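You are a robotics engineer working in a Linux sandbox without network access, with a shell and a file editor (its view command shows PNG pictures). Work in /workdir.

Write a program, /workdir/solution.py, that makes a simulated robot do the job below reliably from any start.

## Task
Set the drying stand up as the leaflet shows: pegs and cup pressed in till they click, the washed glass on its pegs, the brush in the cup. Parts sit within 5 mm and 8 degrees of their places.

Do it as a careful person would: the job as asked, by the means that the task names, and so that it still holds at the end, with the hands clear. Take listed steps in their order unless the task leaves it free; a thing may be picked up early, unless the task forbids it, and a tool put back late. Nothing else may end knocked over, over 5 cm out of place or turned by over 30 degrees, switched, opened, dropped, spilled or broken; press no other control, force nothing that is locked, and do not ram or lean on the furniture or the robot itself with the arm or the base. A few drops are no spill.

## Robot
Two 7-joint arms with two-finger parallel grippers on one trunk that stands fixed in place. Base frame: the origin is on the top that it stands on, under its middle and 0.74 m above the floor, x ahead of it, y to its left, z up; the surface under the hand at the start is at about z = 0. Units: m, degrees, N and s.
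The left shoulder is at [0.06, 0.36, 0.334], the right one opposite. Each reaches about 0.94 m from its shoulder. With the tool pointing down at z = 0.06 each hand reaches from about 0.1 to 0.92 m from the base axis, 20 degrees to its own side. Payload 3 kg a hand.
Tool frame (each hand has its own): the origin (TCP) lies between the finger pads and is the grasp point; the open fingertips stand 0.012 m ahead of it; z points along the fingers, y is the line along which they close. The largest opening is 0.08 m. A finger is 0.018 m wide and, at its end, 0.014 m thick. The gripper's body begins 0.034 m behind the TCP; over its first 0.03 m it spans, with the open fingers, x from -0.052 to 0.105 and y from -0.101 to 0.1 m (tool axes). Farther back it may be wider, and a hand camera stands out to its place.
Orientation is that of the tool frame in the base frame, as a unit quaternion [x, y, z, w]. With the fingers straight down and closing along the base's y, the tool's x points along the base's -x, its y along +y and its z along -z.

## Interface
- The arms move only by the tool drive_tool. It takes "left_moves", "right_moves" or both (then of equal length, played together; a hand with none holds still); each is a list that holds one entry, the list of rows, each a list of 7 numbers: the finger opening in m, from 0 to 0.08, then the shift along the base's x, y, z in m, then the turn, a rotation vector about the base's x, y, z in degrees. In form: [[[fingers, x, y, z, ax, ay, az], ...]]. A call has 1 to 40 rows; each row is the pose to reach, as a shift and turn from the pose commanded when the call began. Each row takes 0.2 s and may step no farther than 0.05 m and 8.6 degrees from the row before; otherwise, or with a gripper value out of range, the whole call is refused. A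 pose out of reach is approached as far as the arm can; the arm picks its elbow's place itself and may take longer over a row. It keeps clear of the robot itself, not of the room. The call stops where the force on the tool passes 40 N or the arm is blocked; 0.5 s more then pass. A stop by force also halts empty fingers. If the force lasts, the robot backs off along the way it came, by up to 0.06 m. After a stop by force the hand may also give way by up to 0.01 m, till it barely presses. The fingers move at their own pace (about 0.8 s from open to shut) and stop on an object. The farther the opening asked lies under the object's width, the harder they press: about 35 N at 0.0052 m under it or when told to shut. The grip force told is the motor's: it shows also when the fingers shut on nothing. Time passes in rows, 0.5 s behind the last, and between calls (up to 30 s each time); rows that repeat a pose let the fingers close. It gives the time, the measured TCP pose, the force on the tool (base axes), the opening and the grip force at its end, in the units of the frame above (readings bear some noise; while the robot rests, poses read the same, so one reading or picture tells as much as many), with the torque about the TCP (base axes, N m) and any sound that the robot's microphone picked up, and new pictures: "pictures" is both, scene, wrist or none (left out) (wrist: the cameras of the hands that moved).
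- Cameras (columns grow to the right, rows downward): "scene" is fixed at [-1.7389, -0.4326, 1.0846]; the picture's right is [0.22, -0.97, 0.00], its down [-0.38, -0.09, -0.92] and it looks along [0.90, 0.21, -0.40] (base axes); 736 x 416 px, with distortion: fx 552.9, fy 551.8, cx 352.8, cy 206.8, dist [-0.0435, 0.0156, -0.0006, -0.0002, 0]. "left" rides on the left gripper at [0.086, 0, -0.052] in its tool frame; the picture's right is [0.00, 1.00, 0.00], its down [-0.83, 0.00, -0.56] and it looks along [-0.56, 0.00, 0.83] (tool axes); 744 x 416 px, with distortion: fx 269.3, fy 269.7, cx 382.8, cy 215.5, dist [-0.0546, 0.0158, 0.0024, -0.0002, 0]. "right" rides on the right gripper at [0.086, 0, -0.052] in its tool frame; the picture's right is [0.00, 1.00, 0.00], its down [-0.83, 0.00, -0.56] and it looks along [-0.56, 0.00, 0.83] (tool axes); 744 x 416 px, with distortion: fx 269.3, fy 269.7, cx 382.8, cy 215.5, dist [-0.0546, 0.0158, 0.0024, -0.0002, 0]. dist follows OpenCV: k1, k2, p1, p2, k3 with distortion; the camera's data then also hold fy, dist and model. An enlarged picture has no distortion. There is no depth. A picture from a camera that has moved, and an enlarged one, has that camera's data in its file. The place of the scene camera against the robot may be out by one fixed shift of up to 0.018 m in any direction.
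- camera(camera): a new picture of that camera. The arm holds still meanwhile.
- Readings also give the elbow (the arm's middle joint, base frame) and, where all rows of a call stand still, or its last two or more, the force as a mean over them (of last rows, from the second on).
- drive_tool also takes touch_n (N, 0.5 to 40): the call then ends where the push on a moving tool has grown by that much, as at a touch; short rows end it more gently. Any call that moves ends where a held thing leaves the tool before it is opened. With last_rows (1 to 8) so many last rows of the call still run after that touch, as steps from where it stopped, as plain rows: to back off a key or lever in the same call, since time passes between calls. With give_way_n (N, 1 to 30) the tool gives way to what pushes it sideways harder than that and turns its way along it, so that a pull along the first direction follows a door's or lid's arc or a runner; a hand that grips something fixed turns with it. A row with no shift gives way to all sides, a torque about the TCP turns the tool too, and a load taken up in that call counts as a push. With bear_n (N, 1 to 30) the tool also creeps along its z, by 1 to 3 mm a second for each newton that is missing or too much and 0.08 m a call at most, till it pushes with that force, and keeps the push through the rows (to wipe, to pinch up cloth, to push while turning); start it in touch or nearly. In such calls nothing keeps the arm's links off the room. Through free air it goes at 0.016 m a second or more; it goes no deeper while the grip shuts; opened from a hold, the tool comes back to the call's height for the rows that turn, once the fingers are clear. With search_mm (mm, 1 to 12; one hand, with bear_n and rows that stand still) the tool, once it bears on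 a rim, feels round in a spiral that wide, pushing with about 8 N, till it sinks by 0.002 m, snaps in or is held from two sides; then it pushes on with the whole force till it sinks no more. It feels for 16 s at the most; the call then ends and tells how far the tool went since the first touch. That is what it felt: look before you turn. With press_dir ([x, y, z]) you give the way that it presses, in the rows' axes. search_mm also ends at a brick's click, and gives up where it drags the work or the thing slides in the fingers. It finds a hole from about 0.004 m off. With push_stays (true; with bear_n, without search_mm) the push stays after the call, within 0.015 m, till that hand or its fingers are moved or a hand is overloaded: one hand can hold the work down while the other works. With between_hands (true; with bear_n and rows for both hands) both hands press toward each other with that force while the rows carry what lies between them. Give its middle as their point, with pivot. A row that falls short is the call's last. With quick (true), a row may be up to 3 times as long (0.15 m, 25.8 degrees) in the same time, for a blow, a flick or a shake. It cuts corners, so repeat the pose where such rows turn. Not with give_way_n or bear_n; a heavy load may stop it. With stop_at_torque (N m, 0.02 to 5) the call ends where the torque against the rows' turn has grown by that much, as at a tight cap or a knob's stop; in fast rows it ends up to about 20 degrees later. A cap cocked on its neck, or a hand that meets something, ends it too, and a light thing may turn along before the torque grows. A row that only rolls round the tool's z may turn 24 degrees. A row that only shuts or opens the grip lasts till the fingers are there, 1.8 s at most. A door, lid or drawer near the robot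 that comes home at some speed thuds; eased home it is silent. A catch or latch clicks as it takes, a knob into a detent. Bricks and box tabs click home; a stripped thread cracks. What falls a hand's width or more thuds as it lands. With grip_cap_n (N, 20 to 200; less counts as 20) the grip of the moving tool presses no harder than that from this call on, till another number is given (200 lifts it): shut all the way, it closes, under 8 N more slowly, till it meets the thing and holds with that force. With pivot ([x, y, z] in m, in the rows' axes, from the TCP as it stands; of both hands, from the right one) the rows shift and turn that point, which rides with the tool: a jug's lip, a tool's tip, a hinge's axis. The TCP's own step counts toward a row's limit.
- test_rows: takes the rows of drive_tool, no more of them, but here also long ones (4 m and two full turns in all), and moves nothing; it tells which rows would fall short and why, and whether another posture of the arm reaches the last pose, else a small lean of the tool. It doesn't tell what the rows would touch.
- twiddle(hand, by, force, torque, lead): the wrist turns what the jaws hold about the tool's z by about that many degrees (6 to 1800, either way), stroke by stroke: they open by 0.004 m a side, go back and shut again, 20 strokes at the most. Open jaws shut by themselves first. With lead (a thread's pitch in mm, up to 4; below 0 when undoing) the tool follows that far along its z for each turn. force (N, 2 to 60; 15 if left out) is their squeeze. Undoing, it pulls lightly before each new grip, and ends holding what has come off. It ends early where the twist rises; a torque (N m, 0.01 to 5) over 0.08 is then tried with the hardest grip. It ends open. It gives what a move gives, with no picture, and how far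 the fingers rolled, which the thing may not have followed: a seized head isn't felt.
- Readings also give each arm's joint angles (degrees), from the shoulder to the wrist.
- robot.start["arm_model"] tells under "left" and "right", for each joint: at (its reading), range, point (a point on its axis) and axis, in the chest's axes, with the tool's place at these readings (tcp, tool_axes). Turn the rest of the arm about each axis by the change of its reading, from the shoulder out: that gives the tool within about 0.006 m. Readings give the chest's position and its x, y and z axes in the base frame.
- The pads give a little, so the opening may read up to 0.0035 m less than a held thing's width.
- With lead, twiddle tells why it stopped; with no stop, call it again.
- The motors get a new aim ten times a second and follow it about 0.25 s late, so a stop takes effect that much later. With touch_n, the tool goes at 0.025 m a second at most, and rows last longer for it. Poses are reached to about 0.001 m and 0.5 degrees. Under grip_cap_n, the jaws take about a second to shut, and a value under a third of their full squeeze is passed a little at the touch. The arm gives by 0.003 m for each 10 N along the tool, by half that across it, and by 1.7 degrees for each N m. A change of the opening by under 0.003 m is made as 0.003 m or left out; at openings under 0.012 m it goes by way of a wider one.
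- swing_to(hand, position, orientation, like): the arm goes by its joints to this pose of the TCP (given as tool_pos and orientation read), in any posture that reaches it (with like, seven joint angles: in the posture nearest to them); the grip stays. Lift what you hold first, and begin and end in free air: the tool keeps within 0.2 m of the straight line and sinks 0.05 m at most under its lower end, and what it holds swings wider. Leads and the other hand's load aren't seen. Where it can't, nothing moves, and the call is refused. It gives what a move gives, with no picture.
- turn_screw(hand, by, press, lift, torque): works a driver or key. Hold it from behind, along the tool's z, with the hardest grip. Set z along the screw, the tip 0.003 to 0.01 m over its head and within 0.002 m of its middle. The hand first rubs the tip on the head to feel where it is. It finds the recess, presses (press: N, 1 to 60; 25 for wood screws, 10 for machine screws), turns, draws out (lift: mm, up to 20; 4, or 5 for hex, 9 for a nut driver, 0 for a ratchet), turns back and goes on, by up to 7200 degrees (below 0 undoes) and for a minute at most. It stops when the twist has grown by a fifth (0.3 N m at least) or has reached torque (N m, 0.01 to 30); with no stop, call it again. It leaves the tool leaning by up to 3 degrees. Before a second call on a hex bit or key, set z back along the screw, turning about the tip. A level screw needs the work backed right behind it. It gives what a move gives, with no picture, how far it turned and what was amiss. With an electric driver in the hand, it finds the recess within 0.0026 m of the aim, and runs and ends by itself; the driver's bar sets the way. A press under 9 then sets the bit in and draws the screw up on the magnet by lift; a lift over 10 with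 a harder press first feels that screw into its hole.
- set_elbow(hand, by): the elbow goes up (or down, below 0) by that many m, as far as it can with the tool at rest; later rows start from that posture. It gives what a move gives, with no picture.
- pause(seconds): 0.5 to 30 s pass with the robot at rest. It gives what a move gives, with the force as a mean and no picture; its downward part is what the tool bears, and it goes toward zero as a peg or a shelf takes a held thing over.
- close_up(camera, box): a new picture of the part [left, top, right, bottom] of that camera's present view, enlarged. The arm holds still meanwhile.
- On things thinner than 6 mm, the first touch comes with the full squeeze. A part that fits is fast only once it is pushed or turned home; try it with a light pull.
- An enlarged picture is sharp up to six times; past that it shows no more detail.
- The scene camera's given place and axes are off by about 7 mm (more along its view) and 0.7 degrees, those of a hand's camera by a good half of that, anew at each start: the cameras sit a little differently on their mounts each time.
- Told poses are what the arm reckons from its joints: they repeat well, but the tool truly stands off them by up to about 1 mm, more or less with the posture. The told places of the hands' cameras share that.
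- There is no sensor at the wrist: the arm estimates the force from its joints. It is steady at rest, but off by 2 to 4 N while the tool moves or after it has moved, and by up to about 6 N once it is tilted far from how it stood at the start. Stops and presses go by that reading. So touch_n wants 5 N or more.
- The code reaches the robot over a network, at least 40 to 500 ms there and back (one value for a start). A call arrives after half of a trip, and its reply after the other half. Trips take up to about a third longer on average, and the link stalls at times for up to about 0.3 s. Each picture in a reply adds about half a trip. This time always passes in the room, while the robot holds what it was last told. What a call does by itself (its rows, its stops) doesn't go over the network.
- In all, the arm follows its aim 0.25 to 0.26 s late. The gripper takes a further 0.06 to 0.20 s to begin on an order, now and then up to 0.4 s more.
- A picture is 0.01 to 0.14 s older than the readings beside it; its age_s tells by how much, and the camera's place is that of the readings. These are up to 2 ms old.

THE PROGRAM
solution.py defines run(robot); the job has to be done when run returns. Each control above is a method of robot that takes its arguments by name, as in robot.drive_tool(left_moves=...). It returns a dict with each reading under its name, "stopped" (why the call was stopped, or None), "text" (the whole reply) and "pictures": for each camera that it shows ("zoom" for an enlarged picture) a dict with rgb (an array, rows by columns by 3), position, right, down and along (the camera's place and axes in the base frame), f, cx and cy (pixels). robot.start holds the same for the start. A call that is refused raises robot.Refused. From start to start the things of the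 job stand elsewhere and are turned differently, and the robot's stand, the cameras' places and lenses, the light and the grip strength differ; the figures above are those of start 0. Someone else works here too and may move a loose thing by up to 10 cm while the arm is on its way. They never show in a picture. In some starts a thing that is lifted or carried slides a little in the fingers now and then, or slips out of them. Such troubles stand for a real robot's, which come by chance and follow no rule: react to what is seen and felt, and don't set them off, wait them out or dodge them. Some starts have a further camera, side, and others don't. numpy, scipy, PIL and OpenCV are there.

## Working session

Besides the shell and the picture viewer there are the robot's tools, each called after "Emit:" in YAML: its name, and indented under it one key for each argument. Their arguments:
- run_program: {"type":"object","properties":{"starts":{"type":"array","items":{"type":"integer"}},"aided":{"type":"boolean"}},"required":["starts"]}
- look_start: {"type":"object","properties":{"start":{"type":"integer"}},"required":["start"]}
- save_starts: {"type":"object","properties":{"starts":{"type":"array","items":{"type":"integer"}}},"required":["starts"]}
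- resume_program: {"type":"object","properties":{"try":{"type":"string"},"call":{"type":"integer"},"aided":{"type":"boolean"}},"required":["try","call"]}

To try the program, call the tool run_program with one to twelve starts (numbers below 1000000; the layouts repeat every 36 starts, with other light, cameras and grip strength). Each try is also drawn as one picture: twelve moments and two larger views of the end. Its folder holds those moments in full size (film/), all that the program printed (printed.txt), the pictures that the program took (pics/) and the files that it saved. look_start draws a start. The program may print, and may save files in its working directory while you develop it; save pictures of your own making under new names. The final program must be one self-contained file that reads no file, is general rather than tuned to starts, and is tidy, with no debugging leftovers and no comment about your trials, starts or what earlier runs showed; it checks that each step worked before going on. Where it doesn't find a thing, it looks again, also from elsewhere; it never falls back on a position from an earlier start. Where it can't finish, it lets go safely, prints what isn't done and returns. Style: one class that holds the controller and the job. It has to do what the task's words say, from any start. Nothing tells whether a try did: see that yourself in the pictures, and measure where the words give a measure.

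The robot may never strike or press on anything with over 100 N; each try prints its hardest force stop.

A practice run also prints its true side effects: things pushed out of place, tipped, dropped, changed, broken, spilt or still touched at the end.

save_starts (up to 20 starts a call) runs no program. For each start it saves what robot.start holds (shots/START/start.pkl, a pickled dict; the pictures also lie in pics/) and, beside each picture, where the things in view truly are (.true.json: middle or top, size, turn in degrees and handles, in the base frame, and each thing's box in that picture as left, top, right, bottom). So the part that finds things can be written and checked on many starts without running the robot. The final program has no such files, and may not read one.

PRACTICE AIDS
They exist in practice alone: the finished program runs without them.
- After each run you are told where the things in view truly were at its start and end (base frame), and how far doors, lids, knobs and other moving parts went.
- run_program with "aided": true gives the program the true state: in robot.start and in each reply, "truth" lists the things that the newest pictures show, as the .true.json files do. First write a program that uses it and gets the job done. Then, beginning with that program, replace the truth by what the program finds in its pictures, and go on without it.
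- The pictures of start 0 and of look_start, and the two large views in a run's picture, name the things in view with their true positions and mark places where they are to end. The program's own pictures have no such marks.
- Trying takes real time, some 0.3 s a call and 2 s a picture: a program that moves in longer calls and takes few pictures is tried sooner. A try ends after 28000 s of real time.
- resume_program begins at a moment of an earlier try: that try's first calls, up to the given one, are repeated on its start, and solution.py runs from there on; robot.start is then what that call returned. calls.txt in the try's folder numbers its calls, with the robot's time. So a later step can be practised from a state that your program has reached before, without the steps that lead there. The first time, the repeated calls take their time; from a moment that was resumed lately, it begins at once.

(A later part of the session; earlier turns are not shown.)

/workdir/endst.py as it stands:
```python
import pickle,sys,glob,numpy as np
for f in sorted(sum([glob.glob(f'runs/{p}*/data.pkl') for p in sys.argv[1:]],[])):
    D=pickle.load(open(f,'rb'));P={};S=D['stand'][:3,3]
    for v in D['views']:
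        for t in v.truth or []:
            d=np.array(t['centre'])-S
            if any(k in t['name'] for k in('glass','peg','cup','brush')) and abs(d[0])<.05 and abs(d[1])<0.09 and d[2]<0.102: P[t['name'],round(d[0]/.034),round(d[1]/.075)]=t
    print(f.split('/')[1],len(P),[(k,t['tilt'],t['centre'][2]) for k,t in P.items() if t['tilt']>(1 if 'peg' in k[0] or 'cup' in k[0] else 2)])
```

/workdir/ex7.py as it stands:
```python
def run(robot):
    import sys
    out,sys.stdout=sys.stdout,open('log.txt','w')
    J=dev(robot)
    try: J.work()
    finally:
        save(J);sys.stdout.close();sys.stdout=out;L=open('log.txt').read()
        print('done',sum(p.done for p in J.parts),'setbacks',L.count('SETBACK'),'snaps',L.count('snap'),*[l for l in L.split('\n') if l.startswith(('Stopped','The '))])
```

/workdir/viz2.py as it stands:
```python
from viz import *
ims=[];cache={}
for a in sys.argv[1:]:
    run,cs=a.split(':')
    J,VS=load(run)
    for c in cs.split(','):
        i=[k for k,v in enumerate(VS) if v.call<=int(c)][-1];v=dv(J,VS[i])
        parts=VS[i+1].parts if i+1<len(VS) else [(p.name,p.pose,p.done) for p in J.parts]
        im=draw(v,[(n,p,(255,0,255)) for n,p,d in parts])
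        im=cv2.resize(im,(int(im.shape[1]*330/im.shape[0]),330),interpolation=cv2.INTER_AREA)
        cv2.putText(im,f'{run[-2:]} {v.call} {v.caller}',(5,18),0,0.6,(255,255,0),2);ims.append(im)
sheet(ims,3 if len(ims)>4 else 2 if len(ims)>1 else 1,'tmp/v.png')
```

Emit:
run_program:
  starts: [16,25,28,29]
  aided: true

```text
start 16: the program ran to its end; ended at 636 s after 323 calls; force stops 0; side effects: none; picture: runs/026_start16/film.png
truly, at the start (base frame, m): green glass downstem middle [0.396, -0.214, 0.057], turned -169.0 degrees; blue glass mouth tube middle [0.216, -0.262, 0.054], turned 35.0 degrees; orange glass bowl middle [0.532, -0.289, 0.035], turned 95.0 degrees; purple glass reducer middle [0.481, -0.26, 0.036], turned 169.0 degrees; pink glass bowl middle [0.32, -0.227, 0.034], turned 59.0 degrees; red stem brush middle [0.275, -0.188, 0.075], turned -90.0 degrees; long white peg middle [0.26, 0.197, 0.032], turned -69.0 degrees; long white peg middle [0.365, 0.29, 0.031], turned 5.0 degrees; short yellow peg middle [0.398, 0.354, 0.03], turned 69.0 degrees; short yellow peg middle [0.444, 0.215, 0.03], turned 161.0 degrees; short yellow peg middle [0.229, 0.125, 0.03], turned -26.0 degrees; black brush cup middle [0.363, 0.151, 0.024], turned 17.0 degrees; drying stand leaflet middle [0.622, 0.002, 0.144], turned -90.0 degrees; blue work board middle [0.465, 0.002, 0.021], turned -90.0 degrees; slate drying base middle [0.355, 0.002, 0.021], turned -90.0 degrees
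truly, at the end (base frame, m): green glass downstem middle [0.387, 0.078, 0.087], turned -171.0 degrees; blue glass mouth tube middle [0.389, -0.072, 0.084], turned 96.0 degrees; orange glass bowl middle [0.319, 0.078, 0.065], turned 20.0 degrees; purple glass reducer middle [0.319, 0.003, 0.066], turned 127.0 degrees; pink glass bowl middle [0.321, -0.073, 0.064], turned 163.0 degrees; red stem brush middle [0.388, 0.003, 0.099], turned -60.0 degrees; long white peg middle [0.387, 0.078, 0.066], turned -169.0 degrees; long white peg middle [0.388, -0.072, 0.066], turned -58.0 degrees; short yellow peg middle [0.32, 0.002, 0.048], turned 21.0 degrees; short yellow peg middle [0.32, -0.073, 0.048], turned 89.0 degrees; short yellow peg middle [0.319, 0.077, 0.048], turned 60.0 degrees; black brush cup middle [0.388, 0.003, 0.048], turned 31.0 degrees
done 12 setbacks 1 snaps 6

start 25: the program ran to its end; ended at 655 s after 354 calls; force stops 0; side effects: none; picture: runs/026_start25/film.png
truly, at the start (base frame, m): green glass downstem middle [0.22, -0.199, 0.057], turned 164.0 degrees; blue glass mouth tube middle [0.538, -0.257, 0.054], turned -78.0 degrees; orange glass bowl middle [0.407, -0.205, 0.035], turned -100.0 degrees; purple glass reducer middle [0.451, -0.143, 0.036], turned 70.0 degrees; pink glass bowl middle [0.338, -0.108, 0.034], turned 2.0 degrees; red stem brush middle [0.275, -0.138, 0.075], turned -90.0 degrees; long white peg middle [0.237, 0.312, 0.024], turned 148.0 degrees; long white peg middle [0.283, 0.461, 0.013], turned 126.0 degrees; short yellow peg middle [0.34, 0.308, 0.03], turned -80.0 degrees; short yellow peg middle [0.209, 0.388, 0.03], turned -109.0 degrees; short yellow peg middle [0.219,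 0.167, 0.03], turned 85.0 degrees; black brush cup middle [0.434, 0.226, 0.024], turned -34.0 degrees; drying stand leaflet middle [0.622, 0.052, 0.144], turned -90.0 degrees; blue work board middle [0.465, 0.052, 0.021], turned -90.0 degrees; slate drying base middle [0.355, 0.052, 0.021], turned -90.0 degrees
truly, at the end (base frame, m): green glass downstem middle [0.389, 0.128, 0.087], turned -119.0 degrees; blue glass mouth tube middle [0.39, -0.023, 0.084], turned -33.0 degrees; orange glass bowl middle [0.32, 0.127, 0.065], turned 170.0 degrees; purple glass reducer middle [0.321, 0.052, 0.066], turned -22.0 degrees; pink glass bowl middle [0.321, -0.023, 0.063], turned -174.0 degrees; red stem brush middle [0.388, 0.053, 0.099], turned -75.0 degrees; long white peg middle [0.389, -0.023, 0.066], turned 32.0 degrees; long white peg middle [0.389, 0.127, 0.066], turned -67.0 degrees; short yellow peg middle [0.321, 0.052, 0.048], turned -77.0 degrees; short yellow peg middle [0.321, -0.023, 0.047], turned -107.0 degrees; short yellow peg middle [0.321, 0.127, 0.047], turned -135.0 degrees; black brush cup middle [0.389, 0.052, 0.048], turned -2.0 degrees
done 12 setbacks 1 snaps 6

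start 28: the program ran to its end; ended at 681 s after 321 calls; force stops 0; side effects: none; picture: runs/026_start28/film.png
truly, at the start (base frame, m): green glass downstem middle [0.228, -0.214, 0.057], turned 102.0 degrees; blue glass mouth tube middle [0.298, -0.237, 0.054], turned 128.0 degrees; purple glass reducer middle [0.496, -0.248, 0.036], turned -138.0 degrees; pink glass bowl middle [0.395, -0.227, 0.034], turned 82.0 degrees; red stem brush middle [0.275, -0.188, 0.075], turned -90.0 degrees; long white peg middle [0.342, 0.407, 0.013], turned -169.0 degrees; long white peg middle [0.217, 0.244, 0.017], turned 82.0 degrees; short yellow peg middle [0.223, 0.085, 0.03], turned -108.0 degrees; short yellow peg middle [0.32, 0.327, 0.03], turned 91.0 degrees; short yellow peg middle [0.255, 0.154, 0.025], turned -51.0 degrees; black brush cup middle [0.437, 0.269, 0.024], turned -41.0 degrees; drying stand leaflet middle [0.622, 0.002, 0.144], turned -90.0 degrees; blue work board middle [0.465, 0.002, 0.021], turned -90.0 degrees; slate drying base middle [0.355, 0.002, 0.021], turned -90.0 degrees
truly, at the end (base frame, m): green glass downstem middle [0.389, 0.077, 0.087], turned 117.0 degrees; blue glass mouth tube middle [0.389, -0.073, 0.084], turned 98.0 degrees; orange glass bowl middle [0.32, 0.078, 0.065], turned 151.0 degrees; purple glass reducer middle [0.32, 0.001, 0.066], turned 160.0 degrees; pink glass bowl middle [0.321, -0.073, 0.063], turned -143.0 degrees; red stem brush middle [0.388, 0.002, 0.099], turned -60.0 degrees; long white peg middle [0.389, 0.077, 0.066], turned 16.0 degrees; long white peg middle [0.389, -0.073, 0.066], turned 119.0 degrees; short yellow peg middle [0.321, 0.077, 0.048], turned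 120.0 degrees; short yellow peg middle [0.321, 0.002, 0.047], turned 135.0 degrees; short yellow peg middle [0.321, -0.073, 0.047], turned 141.0 degrees; black brush cup middle [0.389, 0.002, 0.048], turned 30.0 degrees
done 12 setbacks 0 snaps 6

start 29: the program ran to its end; ended at 673 s after 338 calls; force stops 0; side effects: none; picture: runs/026_start29/film.png
truly, at the start (base frame, m): green glass downstem middle [0.487, -0.386, 0.057], turned 23.0 degrees; blue glass mouth tube middle [0.524, -0.444, 0.054], turned 70.0 degrees; orange glass bowl middle [0.297, -0.374, 0.035], turned 57.0 degrees; purple glass reducer middle [0.384, -0.495, 0.012], turned 180.0 degrees; pink glass bowl middle [0.21, -0.435, 0.034], turned 41.0 degrees; red stem brush middle [0.275, -0.288, 0.075], turned -90.0 degrees; long white peg middle [0.375, 0.29, 0.017], turned -18.0 degrees; long white peg middle [0.444, 0.102, 0.024], turned 149.0 degrees; short yellow peg middle [0.221, 0.057, 0.03], turned -175.0 degrees; short yellow peg middle [0.443, 0.253, 0.03], turned 172.0 degrees; short yellow peg middle [0.313, 0.199, 0.035], turned -90.0 degrees; black brush cup middle [0.328, -0.245, 0.024], turned 101.0 degrees; drying stand leaflet middle [0.622, -0.098, 0.144], turned -90.0 degrees; blue work board middle [0.465, -0.098, 0.021], turned -90.0 degrees; slate drying base middle [0.355, -0.098, 0.021], turned -90.0 degrees
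truly, at the end (base frame, m): green glass downstem middle [0.39, -0.024, 0.087], turned 113.0 degrees; blue glass mouth tube middle [0.39, -0.174, 0.084], turned 146.0 degrees; orange glass bowl middle [0.321, -0.024, 0.065], turned -111.0 degrees; purple glass reducer middle [0.322, -0.099, 0.066], turned 67.0 degrees; pink glass bowl middle [0.321, -0.174, 0.063], turned -154.0 degrees; red stem brush middle [0.388, -0.097, 0.099], turned -46.0 degrees; long white peg middle [0.389, -0.023, 0.066], turned 19.0 degrees; long white peg middle [0.389, -0.173, 0.066], turned -177.0 degrees; short yellow peg middle [0.321, -0.173, 0.047], turned -74.0 degrees; short yellow peg middle [0.321, -0.098, 0.048], turned -180.0 degrees; short yellow peg middle [0.321, -0.023, 0.048], turned -45.0 degrees; black brush cup middle [0.389, -0.098, 0.048], turned 1.0 degrees
done 12 setbacks 1 snaps 6
```

```bash
cd /workdir && cat sb.sh; bash sb.sh 026_start16 026_start25 026_start29 2>&1 | cut -c1-220 | head -50; python endst.py 026; cat src/[a-h]_*.py dev.py ex7.py > solution.py
```

```text
for d in "$@"; do echo "== $d"; grep -E "SETBACK|unsure|survey [a-z]|set_down|LIFT|thud|crack" runs/$d/log.txt | sed -E 's/; the commanded.*//; s/ open=.*//' | cut -c1-150; echo "refused $(grep -c REFUSED runs/$d/log.txt)"; done
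== 026_start16
[188]  SETBACK the short peg is not seen in the left hand
refused 0
== 026_start25
[48]  SETBACK the long peg has moved in the left hand
refused 2
== 026_start29
[173]  SETBACK things round the short peg are not where they seemed
refused 2
026_start16 12 []
026_start25 12 []
026_start28 12 []
026_start29 12 []
```

Emit:
run_program:
  starts: [31,32,33,34,35,58,49,53]
  aided: true

```text
start 31: the program ran to its end; ended at 748 s after 372 calls; force stops 0; side effects: none; picture: runs/027_start31/film.png
truly, at the start (base frame, m): green glass downstem middle [0.224, -0.352, 0.057], turned 74.0 degrees; blue glass mouth tube middle [0.324, -0.161, 0.054], turned -59.0 degrees; orange glass bowl middle [0.56, -0.259, 0.035], turned 122.0 degrees; purple glass reducer middle [0.525, -0.315, 0.036], turned 39.0 degrees; pink glass bowl middle [0.218, -0.156, 0.034], turned 42.0 degrees; red stem brush middle [0.275, -0.188, 0.075], turned -90.0 degrees; long white peg middle [0.479, 0.373, 0.017], turned 52.0 degrees; long white peg middle [0.2, 0.176, 0.019], turned -85.0 degrees; short yellow peg middle [0.419, 0.288, 0.03], turned 21.0 degrees; short yellow peg middle [0.428, 0.161, 0.03], turned -147.0 degrees; short yellow peg middle [0.237, 0.324, 0.025], turned -139.0 degrees; black brush cup middle [0.162, -0.031, 0.013], turned 8.0 degrees; drying stand leaflet middle [0.622, 0.002, 0.144], turned -90.0 degrees; blue work board middle [0.465, 0.002, 0.021], turned -90.0 degrees; slate drying base middle [0.355, 0.002, 0.021], turned -90.0 degrees
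truly, at the end (base frame, m): green glass downstem middle [0.39, 0.076, 0.087], turned 73.0 degrees; blue glass mouth tube middle [0.389, -0.072, 0.084], turned 91.0 degrees; orange glass bowl middle [0.321, 0.077, 0.065], turned 106.0 degrees; purple glass reducer middle [0.321, 0.002, 0.066], turned -22.0 degrees; pink glass bowl middle [0.322, -0.073, 0.063], turned -161.0 degrees; red stem brush middle [0.388, 0.002, 0.099], turned -39.0 degrees; long white peg middle [0.389, -0.073, 0.066], turned 56.0 degrees; long white peg middle [0.389, 0.077, 0.066], turned 134.0 degrees; short yellow peg middle [0.321, 0.002, 0.048], turned 135.0 degrees; short yellow peg middle [0.321, 0.077, 0.048], turned 0.0 degrees; short yellow peg middle [0.321, -0.073, 0.047], turned -37.0 degrees; black brush cup middle [0.389, 0.002, 0.048], turned -92.0 degrees
done 12 setbacks 5 snaps 6

start 32: the program ran to its end; ended at 775 s after 350 calls; force stops 0; side effects: none; picture: runs/027_start32/film.png
truly, at the start (base frame, m): green glass downstem middle [0.451, -0.251, 0.057], turned -147.0 degrees; blue glass mouth tube middle [0.354, -0.418, 0.054], turned -66.0 degrees; orange glass bowl middle [0.537, -0.41, 0.035], turned -170.0 degrees; purple glass reducer middle [0.311, -0.332, 0.036], turned 13.0 degrees; pink glass bowl middle [0.223, -0.401, 0.034], turned 104.0 degrees; red stem brush middle [0.275, -0.288, 0.075], turned -90.0 degrees; long white peg middle [0.416, 0.143, 0.024], turned 133.0 degrees; long white peg middle [0.479, -0.012, 0.024], turned 140.0 degrees; short yellow peg middle [0.241, 0.106, 0.03], turned -141.0 degrees; short yellow peg middle [0.371, 0.301, 0.019], turned 8.0 degrees; short yellow peg middle [0.408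, 0.063, 0.03], turned -12.0 degrees; black brush cup middle [0.472, -0.112, 0.024], turned 179.0 degrees; drying stand leaflet middle [0.622, -0.098, 0.144], turned -90.0 degrees; blue work board middle [0.465, -0.098, 0.021], turned -90.0 degrees; slate drying base middle [0.355, -0.098, 0.021], turned -90.0 degrees
truly, at the end (base frame, m): green glass downstem middle [0.389, -0.022, 0.087], turned -100.0 degrees; blue glass mouth tube middle [0.388, -0.173, 0.084], turned -52.0 degrees; orange glass bowl middle [0.32, -0.024, 0.065], turned 145.0 degrees; purple glass reducer middle [0.32, -0.097, 0.066], turned -167.0 degrees; pink glass bowl middle [0.321, -0.173, 0.063], turned 165.0 degrees; red stem brush middle [0.389, -0.098, 0.099], turned -46.0 degrees; long white peg middle [0.389, -0.023, 0.066], turned -4.0 degrees; long white peg middle [0.389, -0.173, 0.066], turned 135.0 degrees; short yellow peg middle [0.321, -0.098, 0.047], turned 166.0 degrees; short yellow peg middle [0.321, -0.023, 0.047], turned 28.0 degrees; short yellow peg middle [0.321, -0.173, 0.047], turned -136.0 degrees; black brush cup middle [0.389, -0.098, 0.048], turned 151.0 degrees
done 12 setbacks 0 snaps 6

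start 33: the program ran to its end; ended at 888 s after 446 calls; force stops 0; side effects: none; picture: runs/027_start33/film.png
truly, at the start (base frame, m): green glass downstem middle [0.448, -0.161, 0.057], turned 81.0 degrees; blue glass mouth tube middle [0.27, -0.248, 0.054], turned -40.0 degrees; orange glass bowl middle [0.294, -0.151, 0.035], turned -90.0 degrees; pink glass bowl middle [0.239, -0.177, 0.034], turned 47.0 degrees; red stem brush middle [0.275, -0.088, 0.075], turned -90.0 degrees; long white peg middle [0.293, 0.35, 0.024], turned -150.0 degrees; short yellow peg middle [0.353, 0.537, 0.019], turned -130.0 degrees; short yellow peg middle [0.484, 0.011, 0.03], turned -63.0 degrees; short yellow peg middle [0.4, 0.32, 0.03], turned -174.0 degrees; black brush cup middle [0.486, 0.161, 0.024], turned -180.0 degrees; drying stand leaflet middle [0.622, 0.102, 0.144], turned -90.0 degrees; blue work board middle [0.465, 0.102, 0.021], turned -90.0 degrees; slate drying base middle [0.355, 0.102, 0.021], turned -90.0 degrees
truly, at the end (base frame, m): green glass downstem middle [0.389, 0.178, 0.087], turned 127.0 degrees; blue glass mouth tube middle [0.388, 0.026, 0.084], turned -40.0 degrees; orange glass bowl middle [0.32, 0.177, 0.065], turned 158.0 degrees; purple glass reducer middle [0.321, 0.102, 0.066], turned 139.0 degrees; pink glass bowl middle [0.32, 0.027, 0.064], turned -148.0 degrees; red stem brush middle [0.387, 0.102, 0.099], turned -31.0 degrees; long white peg middle [0.389, 0.177, 0.066], turned -150.0 degrees; long white peg middle [0.389, 0.027, 0.066], turned -25.0 degrees; short yellow peg middle [0.321, 0.102, 0.048], turned 15.0 degrees; short yellow peg middle [0.321, 0.027, 0.048], turned 77.0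 degrees; black brush cup middle [0.389, 0.102, 0.048], turned 14.0 degrees
done 12 setbacks 13 snaps 6

start 34: the program ran to its end; ended at 811 s after 364 calls; force stops 0; side effects: none; picture: runs/027_start34/film.png
truly, at the start (base frame, m): green glass downstem middle [0.496, -0.26, 0.057], turned -99.0 degrees; blue glass mouth tube middle [0.357, -0.433, 0.054], turned 124.0 degrees; orange glass bowl middle [0.282, -0.52, 0.012], turned -161.0 degrees; purple glass reducer middle [0.415, -0.303, 0.036], turned -69.0 degrees; pink glass bowl middle [0.545, -0.411, 0.034], turned 29.0 degrees; red stem brush middle [0.275, -0.288, 0.075], turned -90.0 degrees; long white peg middle [0.245, 0.265, 0.017], turned 57.0 degrees; long white peg middle [0.472, -0.176, 0.024], turned 139.0 degrees; short yellow peg middle [0.179, -0.072, 0.019], turned -169.0 degrees; short yellow peg middle [0.341, 0.084, 0.03], turned 57.0 degrees; short yellow peg middle [0.469, 0.144, 0.03], turned 87.0 degrees; black brush cup middle [0.216, 0.08, 0.024], turned -124.0 degrees; drying stand leaflet middle [0.622, -0.098, 0.144], turned -90.0 degrees; blue work board middle [0.465, -0.098, 0.021], turned -90.0 degrees; slate drying base middle [0.355, -0.098, 0.021], turned -90.0 degrees
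truly, at the end (base frame, m): green glass downstem middle [0.389, -0.024, 0.087], turned 170.0 degrees; blue glass mouth tube middle [0.389, -0.174, 0.084], turned 154.0 degrees; orange glass bowl middle [0.321, -0.022, 0.065], turned -22.0 degrees; purple glass reducer middle [0.321, -0.098, 0.066], turned 67.0 degrees; pink glass bowl middle [0.321, -0.173, 0.064], turned 13.0 degrees; red stem brush middle [0.39, -0.099, 0.099], turned -46.0 degrees; long white peg middle [0.389, -0.173, 0.066], turned 144.0 degrees; long white peg middle [0.389, -0.023, 0.066], turned 170.0 degrees; short yellow peg middle [0.321, -0.173, 0.048], turned -141.0 degrees; short yellow peg middle [0.321, -0.023, 0.048], turned 31.0 degrees; short yellow peg middle [0.321, -0.098, 0.048], turned 17.0 degrees; black brush cup middle [0.389, -0.098, 0.048], turned 150.0 degrees
done 12 setbacks 1 snaps 6

start 35: the program ran to its end; ended at 768 s after 366 calls; force stops 0; side effects: none; picture: runs/027_start35/film.png
truly, at the start (base frame, m): green glass downstem middle [0.401, -0.351, 0.057], turned -161.0 degrees; blue glass mouth tube middle [0.518, -0.428, 0.054], turned 79.0 degrees; orange glass bowl middle [0.442, -0.409, 0.035], turned 12.0 degrees; purple glass reducer middle [0.463, -0.312, 0.036], turned 36.0 degrees; pink glass bowl middle [0.319, -0.474, 0.027], turned -19.0 degrees; red stem brush middle [0.275, -0.288, 0.075], turned -90.0 degrees; long white peg middle [0.332, 0.287, 0.013], turned 72.0 degrees; long white peg middle [0.343, 0.146, 0.024], turned -31.0 degrees; short yellow peg middle [0.193, 0.228, 0.019], turned 141.0 degrees; short yellow peg middle [0.235, 0.146, 0.03], turned 139.0 degrees; short yellow peg middle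 [0.203, 0.012, 0.03], turned -111.0 degrees; black brush cup middle [0.438, 0.292, 0.013], turned 40.0 degrees; drying stand leaflet middle [0.622, -0.098, 0.144], turned -90.0 degrees; slate drying base middle [0.355, -0.098, 0.021], turned -90.0 degrees; blue work board middle [0.465, -0.098, 0.021], turned -90.0 degrees
truly, at the end (base frame, m): green glass downstem middle [0.389, -0.022, 0.087], turned -100.0 degrees; blue glass mouth tube middle [0.388, -0.174, 0.084], turned 123.0 degrees; orange glass bowl middle [0.32, -0.023, 0.065], turned -31.0 degrees; purple glass reducer middle [0.32, -0.097, 0.066], turned 6.0 degrees; pink glass bowl middle [0.32, -0.172, 0.063], turned 98.0 degrees; red stem brush middle [0.388, -0.098, 0.099], turned -46.0 degrees; long white peg middle [0.388, -0.173, 0.066], turned -21.0 degrees; long white peg middle [0.388, -0.023, 0.066], turned 1.0 degrees; short yellow peg middle [0.32, -0.173, 0.047], turned 34.0 degrees; short yellow peg middle [0.32, -0.098, 0.047], turned -75.0 degrees; short yellow peg middle [0.32, -0.023, 0.048], turned 150.0 degrees; black brush cup middle [0.388, -0.098, 0.048], turned -30.0 degrees
done 12 setbacks 1 snaps 6

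start 58: the program ran to its end; ended at 611 s after 329 calls; force stops 0; side effects: none; picture: runs/027_start58/film.png
truly, at the start (base frame, m): green glass downstem middle [0.348, -0.249, 0.057], turned -73.0 degrees; blue glass mouth tube middle [0.381, -0.374, 0.054], turned -157.0 degrees; orange glass bowl middle [0.277, -0.509, 0.014], turned -174.0 degrees; purple glass reducer middle [0.449, -0.338, 0.036], turned 131.0 degrees; pink glass bowl middle [0.525, -0.452, 0.034], turned 93.0 degrees; red stem brush middle [0.275, -0.288, 0.075], turned -90.0 degrees; long white peg middle [0.182, 0.244, 0.013], turned -176.0 degrees; long white peg middle [0.479, -0.133, 0.024], turned -5.0 degrees; short yellow peg middle [0.327, 0.194, 0.03], turned -15.0 degrees; short yellow peg middle [0.231, 0.127, 0.03], turned 146.0 degrees; short yellow peg middle [0.398, 0.229, 0.03], turned 105.0 degrees; black brush cup middle [0.439, 0.164, 0.024], turned -34.0 degrees; drying stand leaflet middle [0.622, -0.098, 0.144], turned -90.0 degrees; blue work board middle [0.465, -0.098, 0.021], turned -90.0 degrees
truly, at the end (base frame, m): green glass downstem middle [0.389, -0.023, 0.087], turned -73.0 degrees; blue glass mouth tube middle [0.388, -0.172, 0.084], turned -126.0 degrees; orange glass bowl middle [0.32, -0.023, 0.065], turned 112.0 degrees; purple glass reducer middle [0.32, -0.098, 0.066], turned 83.0 degrees; pink glass bowl middle [0.321, -0.173, 0.063], turned 95.0 degrees; red stem brush middle [0.389, -0.098, 0.099], turned -45.0 degrees; long white peg middle [0.389, -0.023, 0.066], turned 112.0 degrees; long white peg middle [0.389, -0.173, 0.066], turned 143.0 degrees; short yellow peg middle [0.321, -0.098, 0.047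], turned 135.0 degrees; short yellow peg middle [0.321, -0.173, 0.047], turned 61.0 degrees; short yellow peg middle [0.321, -0.023, 0.048], turned 134.0 degrees; black brush cup middle [0.389, -0.098, 0.048], turned 28.0 degrees
done 12 setbacks 0 snaps 6

start 49: the program ran to its end; ended at 652 s after 344 calls; force stops 0; side effects: none; picture: runs/027_start49/film.png
truly, at the start (base frame, m): green glass downstem middle [0.428, -0.427, 0.057], turned -178.0 degrees; blue glass mouth tube middle [0.45, -0.362, 0.054], turned 61.0 degrees; orange glass bowl middle [0.255, -0.409, 0.035], turned -87.0 degrees; purple glass reducer middle [0.551, -0.416, 0.036], turned 36.0 degrees; pink glass bowl middle [0.22, -0.289, 0.034], turned 62.0 degrees; red stem brush middle [0.275, -0.288, 0.075], turned -90.0 degrees; long white peg middle [0.211, 0.183, 0.019], turned -113.0 degrees; long white peg middle [0.346, 0.208, 0.024], turned 110.0 degrees; short yellow peg middle [0.193, 0.099, 0.019], turned 141.0 degrees; short yellow peg middle [0.401, 0.119, 0.03], turned -143.0 degrees; short yellow peg middle [0.485, 0.302, 0.019], turned 119.0 degrees; black brush cup middle [0.457, 0.038, 0.024], turned 20.0 degrees; drying stand leaflet middle [0.622, -0.098, 0.144], turned -90.0 degrees; blue work board middle [0.465, -0.098, 0.021], turned -90.0 degrees; slate drying base middle [0.355, -0.098, 0.021], turned -90.0 degrees
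truly, at the end (base frame, m): green glass downstem middle [0.388, -0.022, 0.087], turned -74.0 degrees; blue glass mouth tube middle [0.389, -0.173, 0.084], turned 106.0 degrees; orange glass bowl middle [0.321, -0.023, 0.065], turned 77.0 degrees; purple glass reducer middle [0.321, -0.098, 0.066], turned -9.0 degrees; pink glass bowl middle [0.321, -0.172, 0.063], turned -133.0 degrees; red stem brush middle [0.388, -0.097, 0.099], turned -45.0 degrees; long white peg middle [0.389, -0.023, 0.066], turned 112.0 degrees; long white peg middle [0.389, -0.173, 0.065], turned 166.0 degrees; short yellow peg middle [0.321, -0.098, 0.048], turned 99.0 degrees; short yellow peg middle [0.321, -0.173, 0.048], turned 136.0 degrees; short yellow peg middle [0.321, -0.023, 0.048], turned 136.0 degrees; black brush cup middle [0.389, -0.098, 0.048], turned -46.0 degrees
done 12 setbacks 0 snaps 6

start 53: the program ran to its end; ended at 757 s after 393 calls; force stops 0; side effects: none; picture: runs/027_start53/film.png
truly, at the start (base frame, m): green glass downstem middle [0.545, -0.441, 0.057], turned 131.0 degrees; blue glass mouth tube middle [0.231, -0.333, 0.054], turned -169.0 degrees; orange glass bowl middle [0.45, -0.392, 0.035], turned 152.0 degrees; purple glass reducer middle [0.342, -0.447, 0.036], turned 80.0 degrees; pink glass bowl middle [0.44, -0.298, 0.034], turned 164.0 degrees; red stem brush middle [0.275, -0.288, 0.075], turned -90.0 degrees; long white peg middle [0.366, 0.307, 0.013], turned 135.0 degrees; long white peg middle [0.464, 0.335, 0.013], turned -78.0 degrees; short yellow peg middle [0.068, 0.186, 0.019], turned 173.0 degrees; short yellow peg middle [0.388, 0.143, 0.03], turned -23.0 degrees; short yellow peg middle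 [0.221, -0.032, 0.03], turned 37.0 degrees; black brush cup middle [0.471, 0.012, 0.024], turned 177.0 degrees; drying stand leaflet middle [0.622, -0.098, 0.144], turned -90.0 degrees; blue work board middle [0.465, -0.098, 0.021], turned -90.0 degrees; slate drying base middle [0.355, -0.098, 0.021], turned -90.0 degrees
truly, at the end (base frame, m): green glass downstem middle [0.387, -0.022, 0.087], turned -142.0 degrees; blue glass mouth tube middle [0.388, -0.171, 0.084], turned -93.0 degrees; orange glass bowl middle [0.32, -0.023, 0.065], turned 121.0 degrees; purple glass reducer middle [0.32, -0.097, 0.066], turned -143.0 degrees; pink glass bowl middle [0.32, -0.172, 0.063], turned 134.0 degrees; red stem brush middle [0.388, -0.097, 0.099], turned -46.0 degrees; long white peg middle [0.388, -0.172, 0.066], turned -28.0 degrees; long white peg middle [0.388, -0.022, 0.066], turned 178.0 degrees; short yellow peg middle [0.32, -0.172, 0.048], turned 111.0 degrees; short yellow peg middle [0.32, -0.022, 0.048], turned 60.0 degrees; short yellow peg middle [0.32, -0.097, 0.048], turned 14.0 degrees; black brush cup middle [0.388, -0.097, 0.048], turned 150.0 degrees
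done 12 setbacks 4 snaps 6
```

```bash
cd /workdir && bash sb.sh 027_start33 027_start31 027_start53 027_start34 027_start35 2>&1 | cut -c1-200 | head -70; python endst.py 027
```

```text
== 027_start33
[75]  SETBACK the long peg has slid in the left hand
[136]  SETBACK things round the short peg are not where they seemed
[206]  SETBACK the short peg is not seen in the left hand
[289]  SETBACK the left arm was stopped: stopped (left hand): the held thing left the tool
[310]  SETBACK the orange glass has slid in the left hand
[322]  SETBACK the orange glass has slid in the left hand
[328]  SETBACK the orange glass is not seen in the left hand
[331]  SETBACK the orange glass is not seen in the left hand
[334]  SETBACK the orange glass is not seen in the left hand
[335] set_down 
[360]  SETBACK the orange glass has slid in the left hand
[366]  SETBACK the orange glass has slid in the left hand
[372]  SETBACK the orange glass has slid in the left hand
[378]  SETBACK the orange glass has slid in the left hand
refused 0
== 027_start31
[31]   locate orange glass unsure [0.72]
[80]  SETBACK the long peg has slid in the left hand
[193]  SETBACK the short peg has slid in the left hand
[270]  SETBACK the brush has slid in the left hand
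[278]  SETBACK the brush has slid in the left hand
   [343] swing left [] [ 218.4 -154.6  166.6] F [-1.3, 1.1, -1.5] w 0.0 20.6 heard: thud | stopped (left hand): the held thing left the tool
[343]  SETBACK the left arm was stopped: stopped (left hand): the held thing left the tool
refused 1
== 027_start53
[35]   locate long peg unsure [0.44]
[103]  SETBACK things round the cup are not where they seemed
[275]  SETBACK the left arm does not follow its route
[285]  SETBACK the left arm does not follow its route
[295]  SETBACK the left arm does not follow its route
refused 14
== 027_start34
[34]   locate pink glass unsure [0.75]
[327]  SETBACK the purple glass has slid in the right hand
refused 2
== 027_start35
[161]  SETBACK things round the short peg are not where they seemed
[198] take right P final=LIFT w=0.01 h=0.018 lean=90 skew=0 cost=3.0
[205] set_down 
refused 0
027_start31 12 []
027_start32 12 []
027_start33 12 []
027_start34 12 []
027_start35 12 []
027_start49 12 []
027_start53 12 []
027_start58 12 []
```

View /workdir/runs/027_start33/film.png

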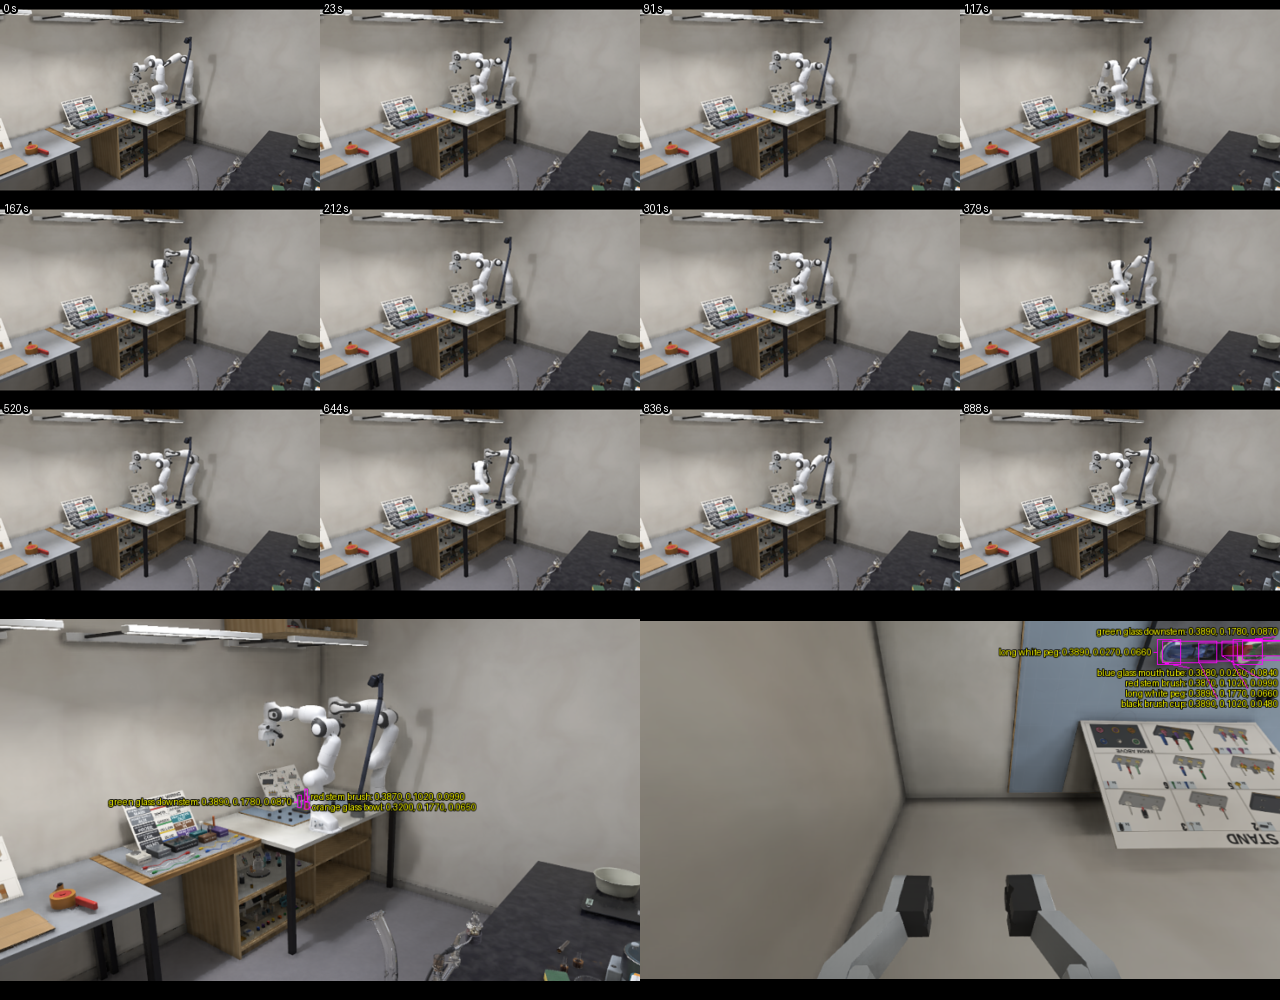

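```bash
cd /workdir && awk '/===== orange/,/===== purple/' runs/027_start33/log.txt | sed -E 's/; the commanded.*//' | cut -c1-200; python viz2.py 027_start33:310,314,315,318,321,327,330,360,364,366,370,372
```

```text
[281] step ===== orange glass 3 cpu 128 real 1194
[281] take left  final=True w=0.0145 h=0.043 lean=0 skew=0 cost=0.4 open=0.030 shift=[ 0. -0. 65.] at [ 293.3 -151.1   10.9]
[284] close_on left e0.71 err [-0.6  0.4 -0.3] tilt 0.0/0
[288] put left cost 2.2
   [289] swing left [] [ 293.2 -150.5  119.4] F [0.5, 0.1, -0.5] w 0.0006 0.0 stopped (left hand): the held thing left the tool
[289]  SETBACK the left arm was stopped: stopped (left hand): the held thing left the tool
[290] doubt orange glass
[290] survey 
[298]   survey 
[298] take left  final=False w=0.03 h=0.009 lean=-105 skew=0 cost=3.3 open=0.046 shift=[ 0.  0. 65.] at [ 299.1 -171.8   28.7]
[303] close_on left e0.73 err [-0.5  0.2  0.9] tilt 101.7/103
[307] hand_over 
[310]  SETBACK the orange glass has slid in the left hand
[317]   measure_load left e0.87 err [0.2 0.3 0.6] tilt 102.2/102 foot [6.  0.  2.4] axis [-54.8   0.   16.9] confirmed False
[317] hand_over 
[322]  SETBACK the orange glass has slid in the left hand
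[328]  SETBACK the orange glass is not seen in the left hand
[331]  SETBACK the orange glass is not seen in the left hand
[334]  SETBACK the orange glass is not seen in the left hand
[335] set_down 
   [341] drive left [5] [337.4 570.7  17.8] F [0.5, 1.3, 1.9] w 0.0273 16.7 
[343] doubt orange glass
[343] survey 
[349]   survey 
[349] take left  final=False w=0.03 h=0.010 lean=-90 skew=0 cost=3.6 open=0.046 shift=[15.2 15.1 61.4] at [337.3 572.2  15.1]
[352] close_on left e0.73 err [-0.2  0.1  0.6] tilt 90.9/90
[356] hand_over 
[360]  SETBACK the orange glass has slid in the left hand
[364]   measure_load left e0.80 err [ 0.3 -0.1  0.8] tilt 99.8/100 foot [9.9 0.1 5. ] axis [-57.3   0.1   1.7] confirmed False
[364] hand_over 
[366]  SETBACK the orange glass has slid in the left hand
[370]   measure_load left e0.79 err [ 0.2 -0.3  0.5] tilt 100.0/100 foot [9.7 0.1 4.7] axis [-57.3   0.2   1.5] confirmed False
[370] hand_over 
[372]  SETBACK the orange glass has slid in the left hand
[376]   measure_load left e0.77 err [ 0.6 -0.5  0.5] tilt 100.5/100 foot [10.3  0.3  3.8] axis [-57.    0.2   6.1] confirmed False
[376] hand_over 
[378]  SETBACK the orange glass has slid in the left hand
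[382]   measure_load left e0.80 err [ 0.3 -0.1  0.5] tilt 100.3/100 foot [12.8 -0.1  4.9] axis [-57.2   0.4   4. ] confirmed False
[382] hand_over 
[384]   check_load left e0.82 err [-0.1  0.1 -0.1] tilt 55.2/54 foot [12.1 -0.2  4.4] axis [-57.1   0.3   4.1]
[387] close_on right e0.86 err [-0.9 -0.   0.1] tilt 55.2/54
[392] put right cost 0.5
[398]   check_load right e0.86 err [-0.3  0.2  0.3] tilt 0.1/2 foot [-0.7 -0.2 43.1] axis [  0.1  -0.  -57.3]
[398]   sight [ 0.1 -0.1 -0.2] axis [ 0.1 -0. ]
[400]   check_load right e0.91 err [-0.3  0.   0.2] tilt 0.1/2 foot [-0.1  0.1 43.1] axis [ -0.1  -0.1 -57.3]
   [402] drive right [5] [319.6 177.2  84.2] F [0.6, 0.0, 1.3] w 0.0132 17.0 
[405]   sits True e0.94 apart 1.2 err [-0.8 -0.2 -0.2] tilt 0.3/0
[405] step ===== purple glass 4 cpu 180 real 1659
```

View /workdir/tmp/v.png

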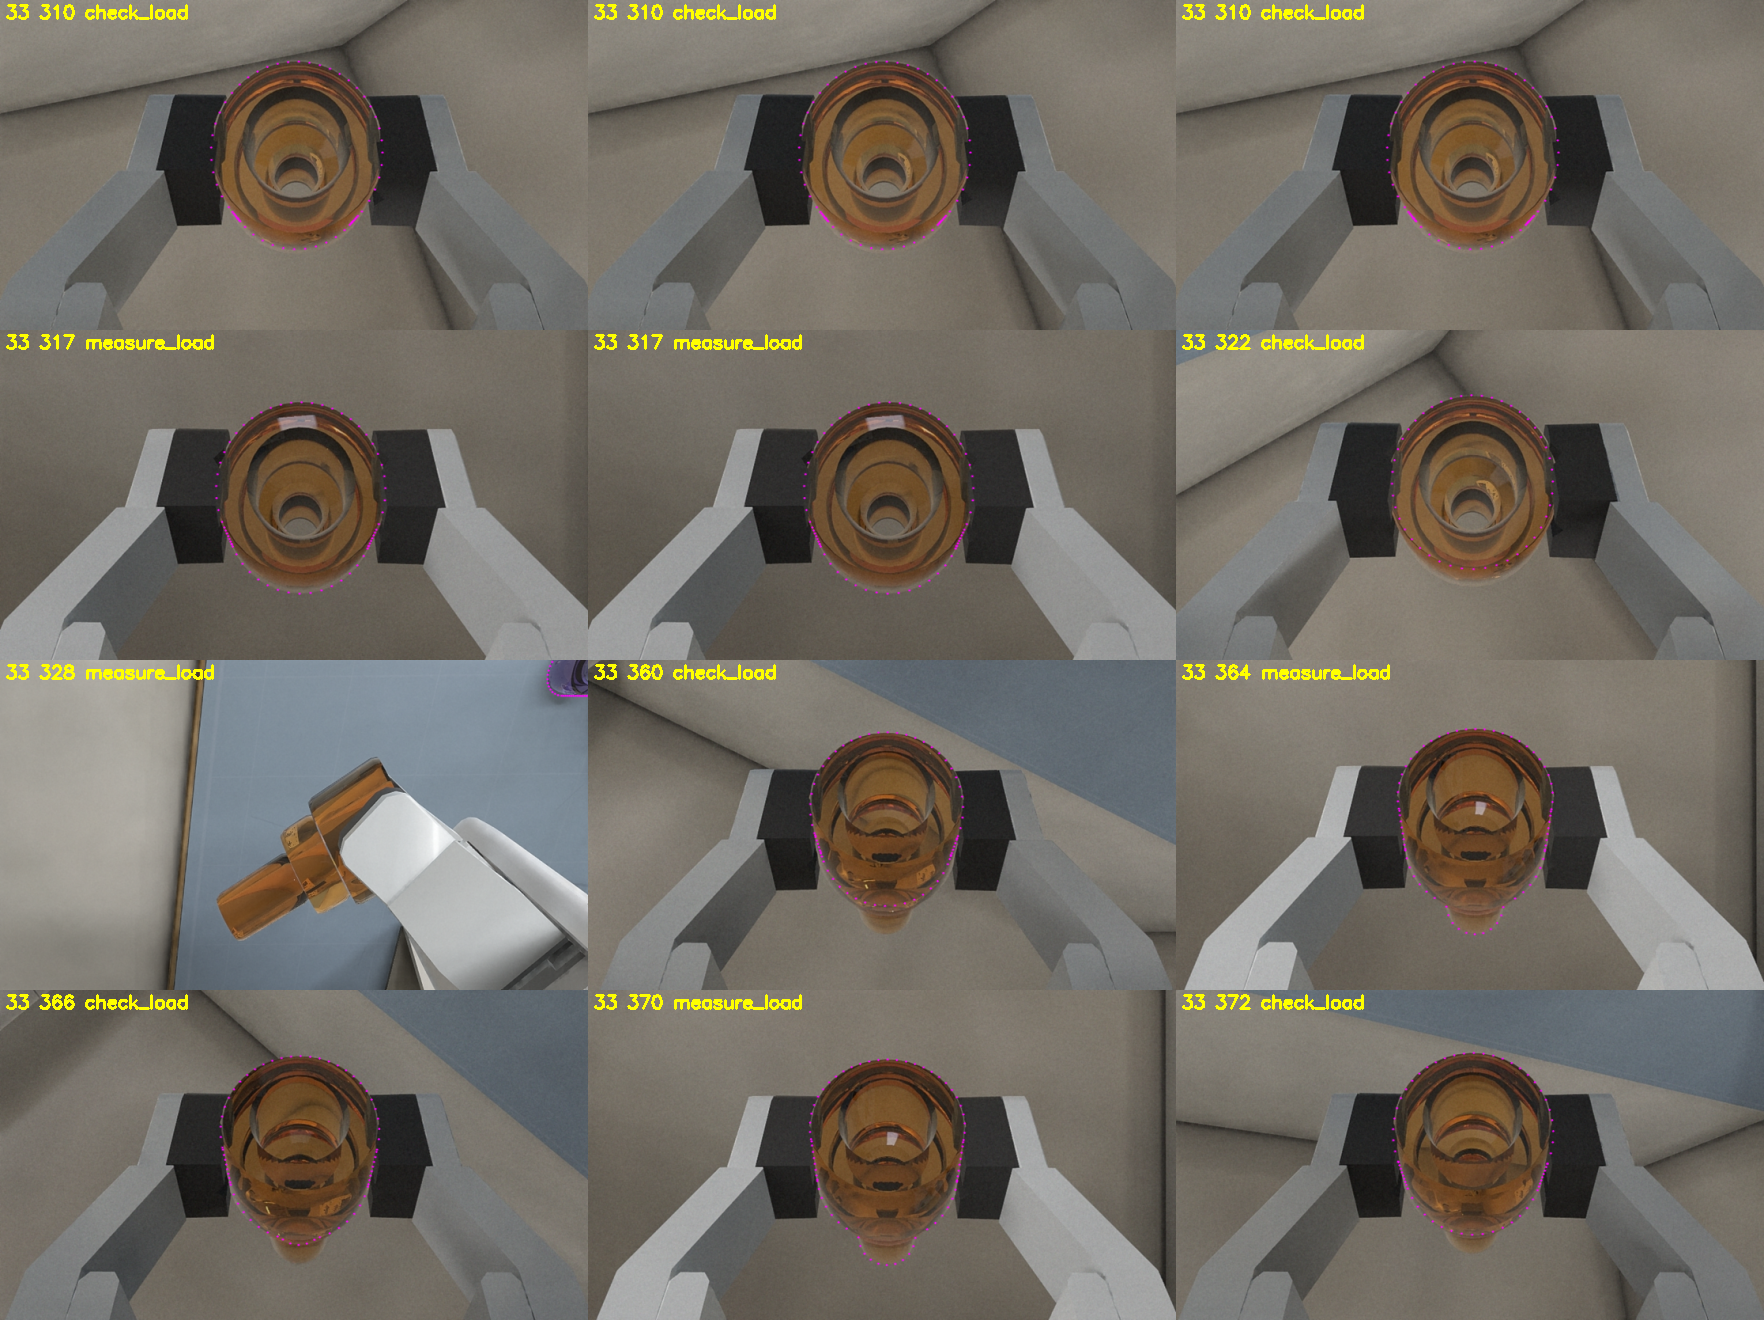

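```bash
cd /workdir && cat viz.py | head -40; grep -n "def slid_fits" -A22 src/d_vis.py; grep -n "def agreement" -A22 src/d_vis.py; grep -n "def shows" -A6 src/d_vis.py; grep -n "def apart" -A6 src/*.py | head -10
```

```text
from offl import *
from PIL import Image
def load(run):
    D=pickle.load(open(sorted(glob.glob(f'/workdir/runs/{run}*/data.pkl'),key=len)[0],'rb'))
    J=DryingStand(Record(start=D['start']));J.stand,J.mount,J.white,J.parts=D['stand'],D['mount'],D['white'],D['parts']
    return J,D['views']
def dv(J,v):
    if hasattr(v,'png'): v.rgb=cv2.imdecode(v.png,1)
    v.free=np.ones(v.rgb.shape[:2],np.uint8);v.cover=None;return J.develop(v)
def draw(V,items,sc=1,crop=None,size=None):
    im=cv2.resize(V.rgb,None,fx=sc,fy=sc,interpolation=cv2.INTER_CUBIC);allp=[]
    for name,pose,col in items:
        if pose is None: continue
        p,o,ok=contour(V,name,pose,0.002)
        px=(project(V,p[ok])+0.5)*sc-0.5;allp.append(px)
        for q in px: cv2.circle(im,tuple(np.int32(np.clip(q,-9999,9999)*16)),12,col,-1,cv2.LINE_AA,4)
    if crop:
        a=np.concatenate(allp);c=(a.min(0)+a.max(0))/2;r=max(np.ptp(a,axis=0))/2*crop+4
        im=cv2.warpAffine(im,np.array([[1,0,r-c[0]],[0,1,r-c[1]]])*size/2/r,(size,size),flags=cv2.INTER_AREA if size<2*r else cv2.INTER_LINEAR)
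    return im
def sheet(ims,cols,out):
    h=max(i.shape[0] for i in ims);w=max(i.shape[1] for i in ims);W=np.zeros((h*((len(ims)+cols-1)//cols),w*cols,3),np.uint8)
    for k,i in enumerate(ims): W[k//cols*h:k//cols*h+i.shape[0],k%cols*w:k%cols*w+i.shape[1]]=i
    Image.fromarray(W).save(out)
if __name__=='__main__':
    J,VS=load(sys.argv[1]);ims=[]
    for c in sys.argv[2:]:
        i=[k for k,v in enumerate(VS) if v.call==int(c)][0];v=dv(J,VS[i])
        parts=VS[i+1].parts if i+1<len(VS) else [(p.name,p.pose,p.done) for p in J.parts]
        im=draw(v,[(n,p,(255,0,255)) for n,p,d in parts])
        im=cv2.resize(im,(int(im.shape[1]*300/im.shape[0]),300),interpolation=cv2.INTER_AREA) if len(sys.argv)>6 else im
        cv2.putText(im,f'{c} {v.caller}',(5,18),0,0.6,(255,255,0),2);ims.append(im)
    sheet(ims,3 if len(ims)>4 else 2 if len(ims)>1 else 1,'tmp/v.png')
287:def slid_fits(view, name, expected, tool):
288-    """The poses at which a view may show a held part, if it has slid and turned between the pads."""
289-    pads = tool @ frame(origin=PAD_MIDDLE * UP)
290-    lean, x, z = combinations(range(-21, 22, 7), (-0.004, 0, 0.004), (-0.005, 0, 0.004, 0.008))
291-    slid = pads @ frame(turn(1, lean), np.column_stack([x, 0 * x, z])) @ np.linalg.inv(pads) @ expected
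292-    return [fit_part([view], name, guess, 0.003, (0.002, 0.001, 0.002, 0.015, 0.05, 0.015), tool[:3, :3]) for guess in slid]
293-
294-
295-def likeness(views, name, pose):
296-    """How well the views together show a part at that pose, from 0 to 1."""
297-    seen, edged, coloured = np.array([agreement(view, name, pose) for view in views]).T
298-    weight = seen ** 2 / max((seen ** 2).sum(), 0.5)
299-    enough = {"brush": 0.15, "cup": 0.75}.get(name, 0.3)
300-    return (weight @ edged) * ramp(weight @ coloured, enough / 6, enough)
301-
302-
303-def scan(view, name, poses, radius, count):
304-    """The few best matches among the poses, each tried at all level shifts up to the radius."""
305-    middle = middle_of(name, poses).mean(0)
306-    shifts = plan_grid((-radius, -radius), (radius, radius), 0, 0.0035).reshape(-1, 3)
307-    shifts = shifts[np.linalg.norm(shifts, axis=1) < radius]
308-    slides = project(view, middle + shifts) - project(view, middle)
309-    soft = 0.0016 * view.focal[0] / np.linalg.norm(middle - view.pose[:3, 3])
260:def agreement(view, name, pose):
261-    """How well a view shows a part at that pose: the share of its contour in view, on an edge, and of its colour."""
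262-    points, outward, shown = contour(view, name, pose, 0.002)
263-    seen = shown & in_sight(view, points)
264-    if seen.sum() < 8:
265-        return np.zeros(3)
266-    offset, clear, pixel = edge_offsets(view, points[seen], outward[seen], 0.0005)
267-    inside = sample(colour_cue(view, KINDS[name].colour), project(view, points[seen] - 0.003 * outward[seen]))
268-    return np.array([seen.sum() / shown.sum(), np.mean(clear / (1 + (offset / np.maximum(0.0006, pixel)) ** 4)), inside.mean()])
269-
270-
271-def shows(view, name, pose):
272-    """Whether a near view has edges along most of a part's contour; glass takes on the colour of what is behind it."""
273-    seen, edged, _ = agreement(view, name, pose)
274-    return seen > 0.2 and edged > EDGED
275-
276-
277-def points_of(name, pose):
278-    return into(pose, skin(name, 0.01))
279-
280-
281-def apart(name, a, b):
282-    """How far the ends of a part at one pose are from its ends at another, at the most."""
271:def shows(view, name, pose):
272-    """Whether a near view has edges along most of a part's contour; glass takes on the colour of what is behind it."""
273-    seen, edged, _ = agreement(view, name, pose)
274-    return seen > 0.2 and edged > EDGED
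275-
276-
277-def points_of(name, pose):
src/d_vis.py:281:def apart(name, a, b):
src/d_vis.py-282-    """How far the ends of a part at one pose are from its ends at another, at the most."""
src/d_vis.py-283-    ends = np.outer((0, KINDS[name].length), UP)
src/d_vis.py-284-    return np.linalg.norm(into(a, ends) - into(b, ends), axis=1).max()
src/d_vis.py-285-
src/d_vis.py-286-
src/d_vis.py-287-def slid_fits(view, name, expected, tool):
```

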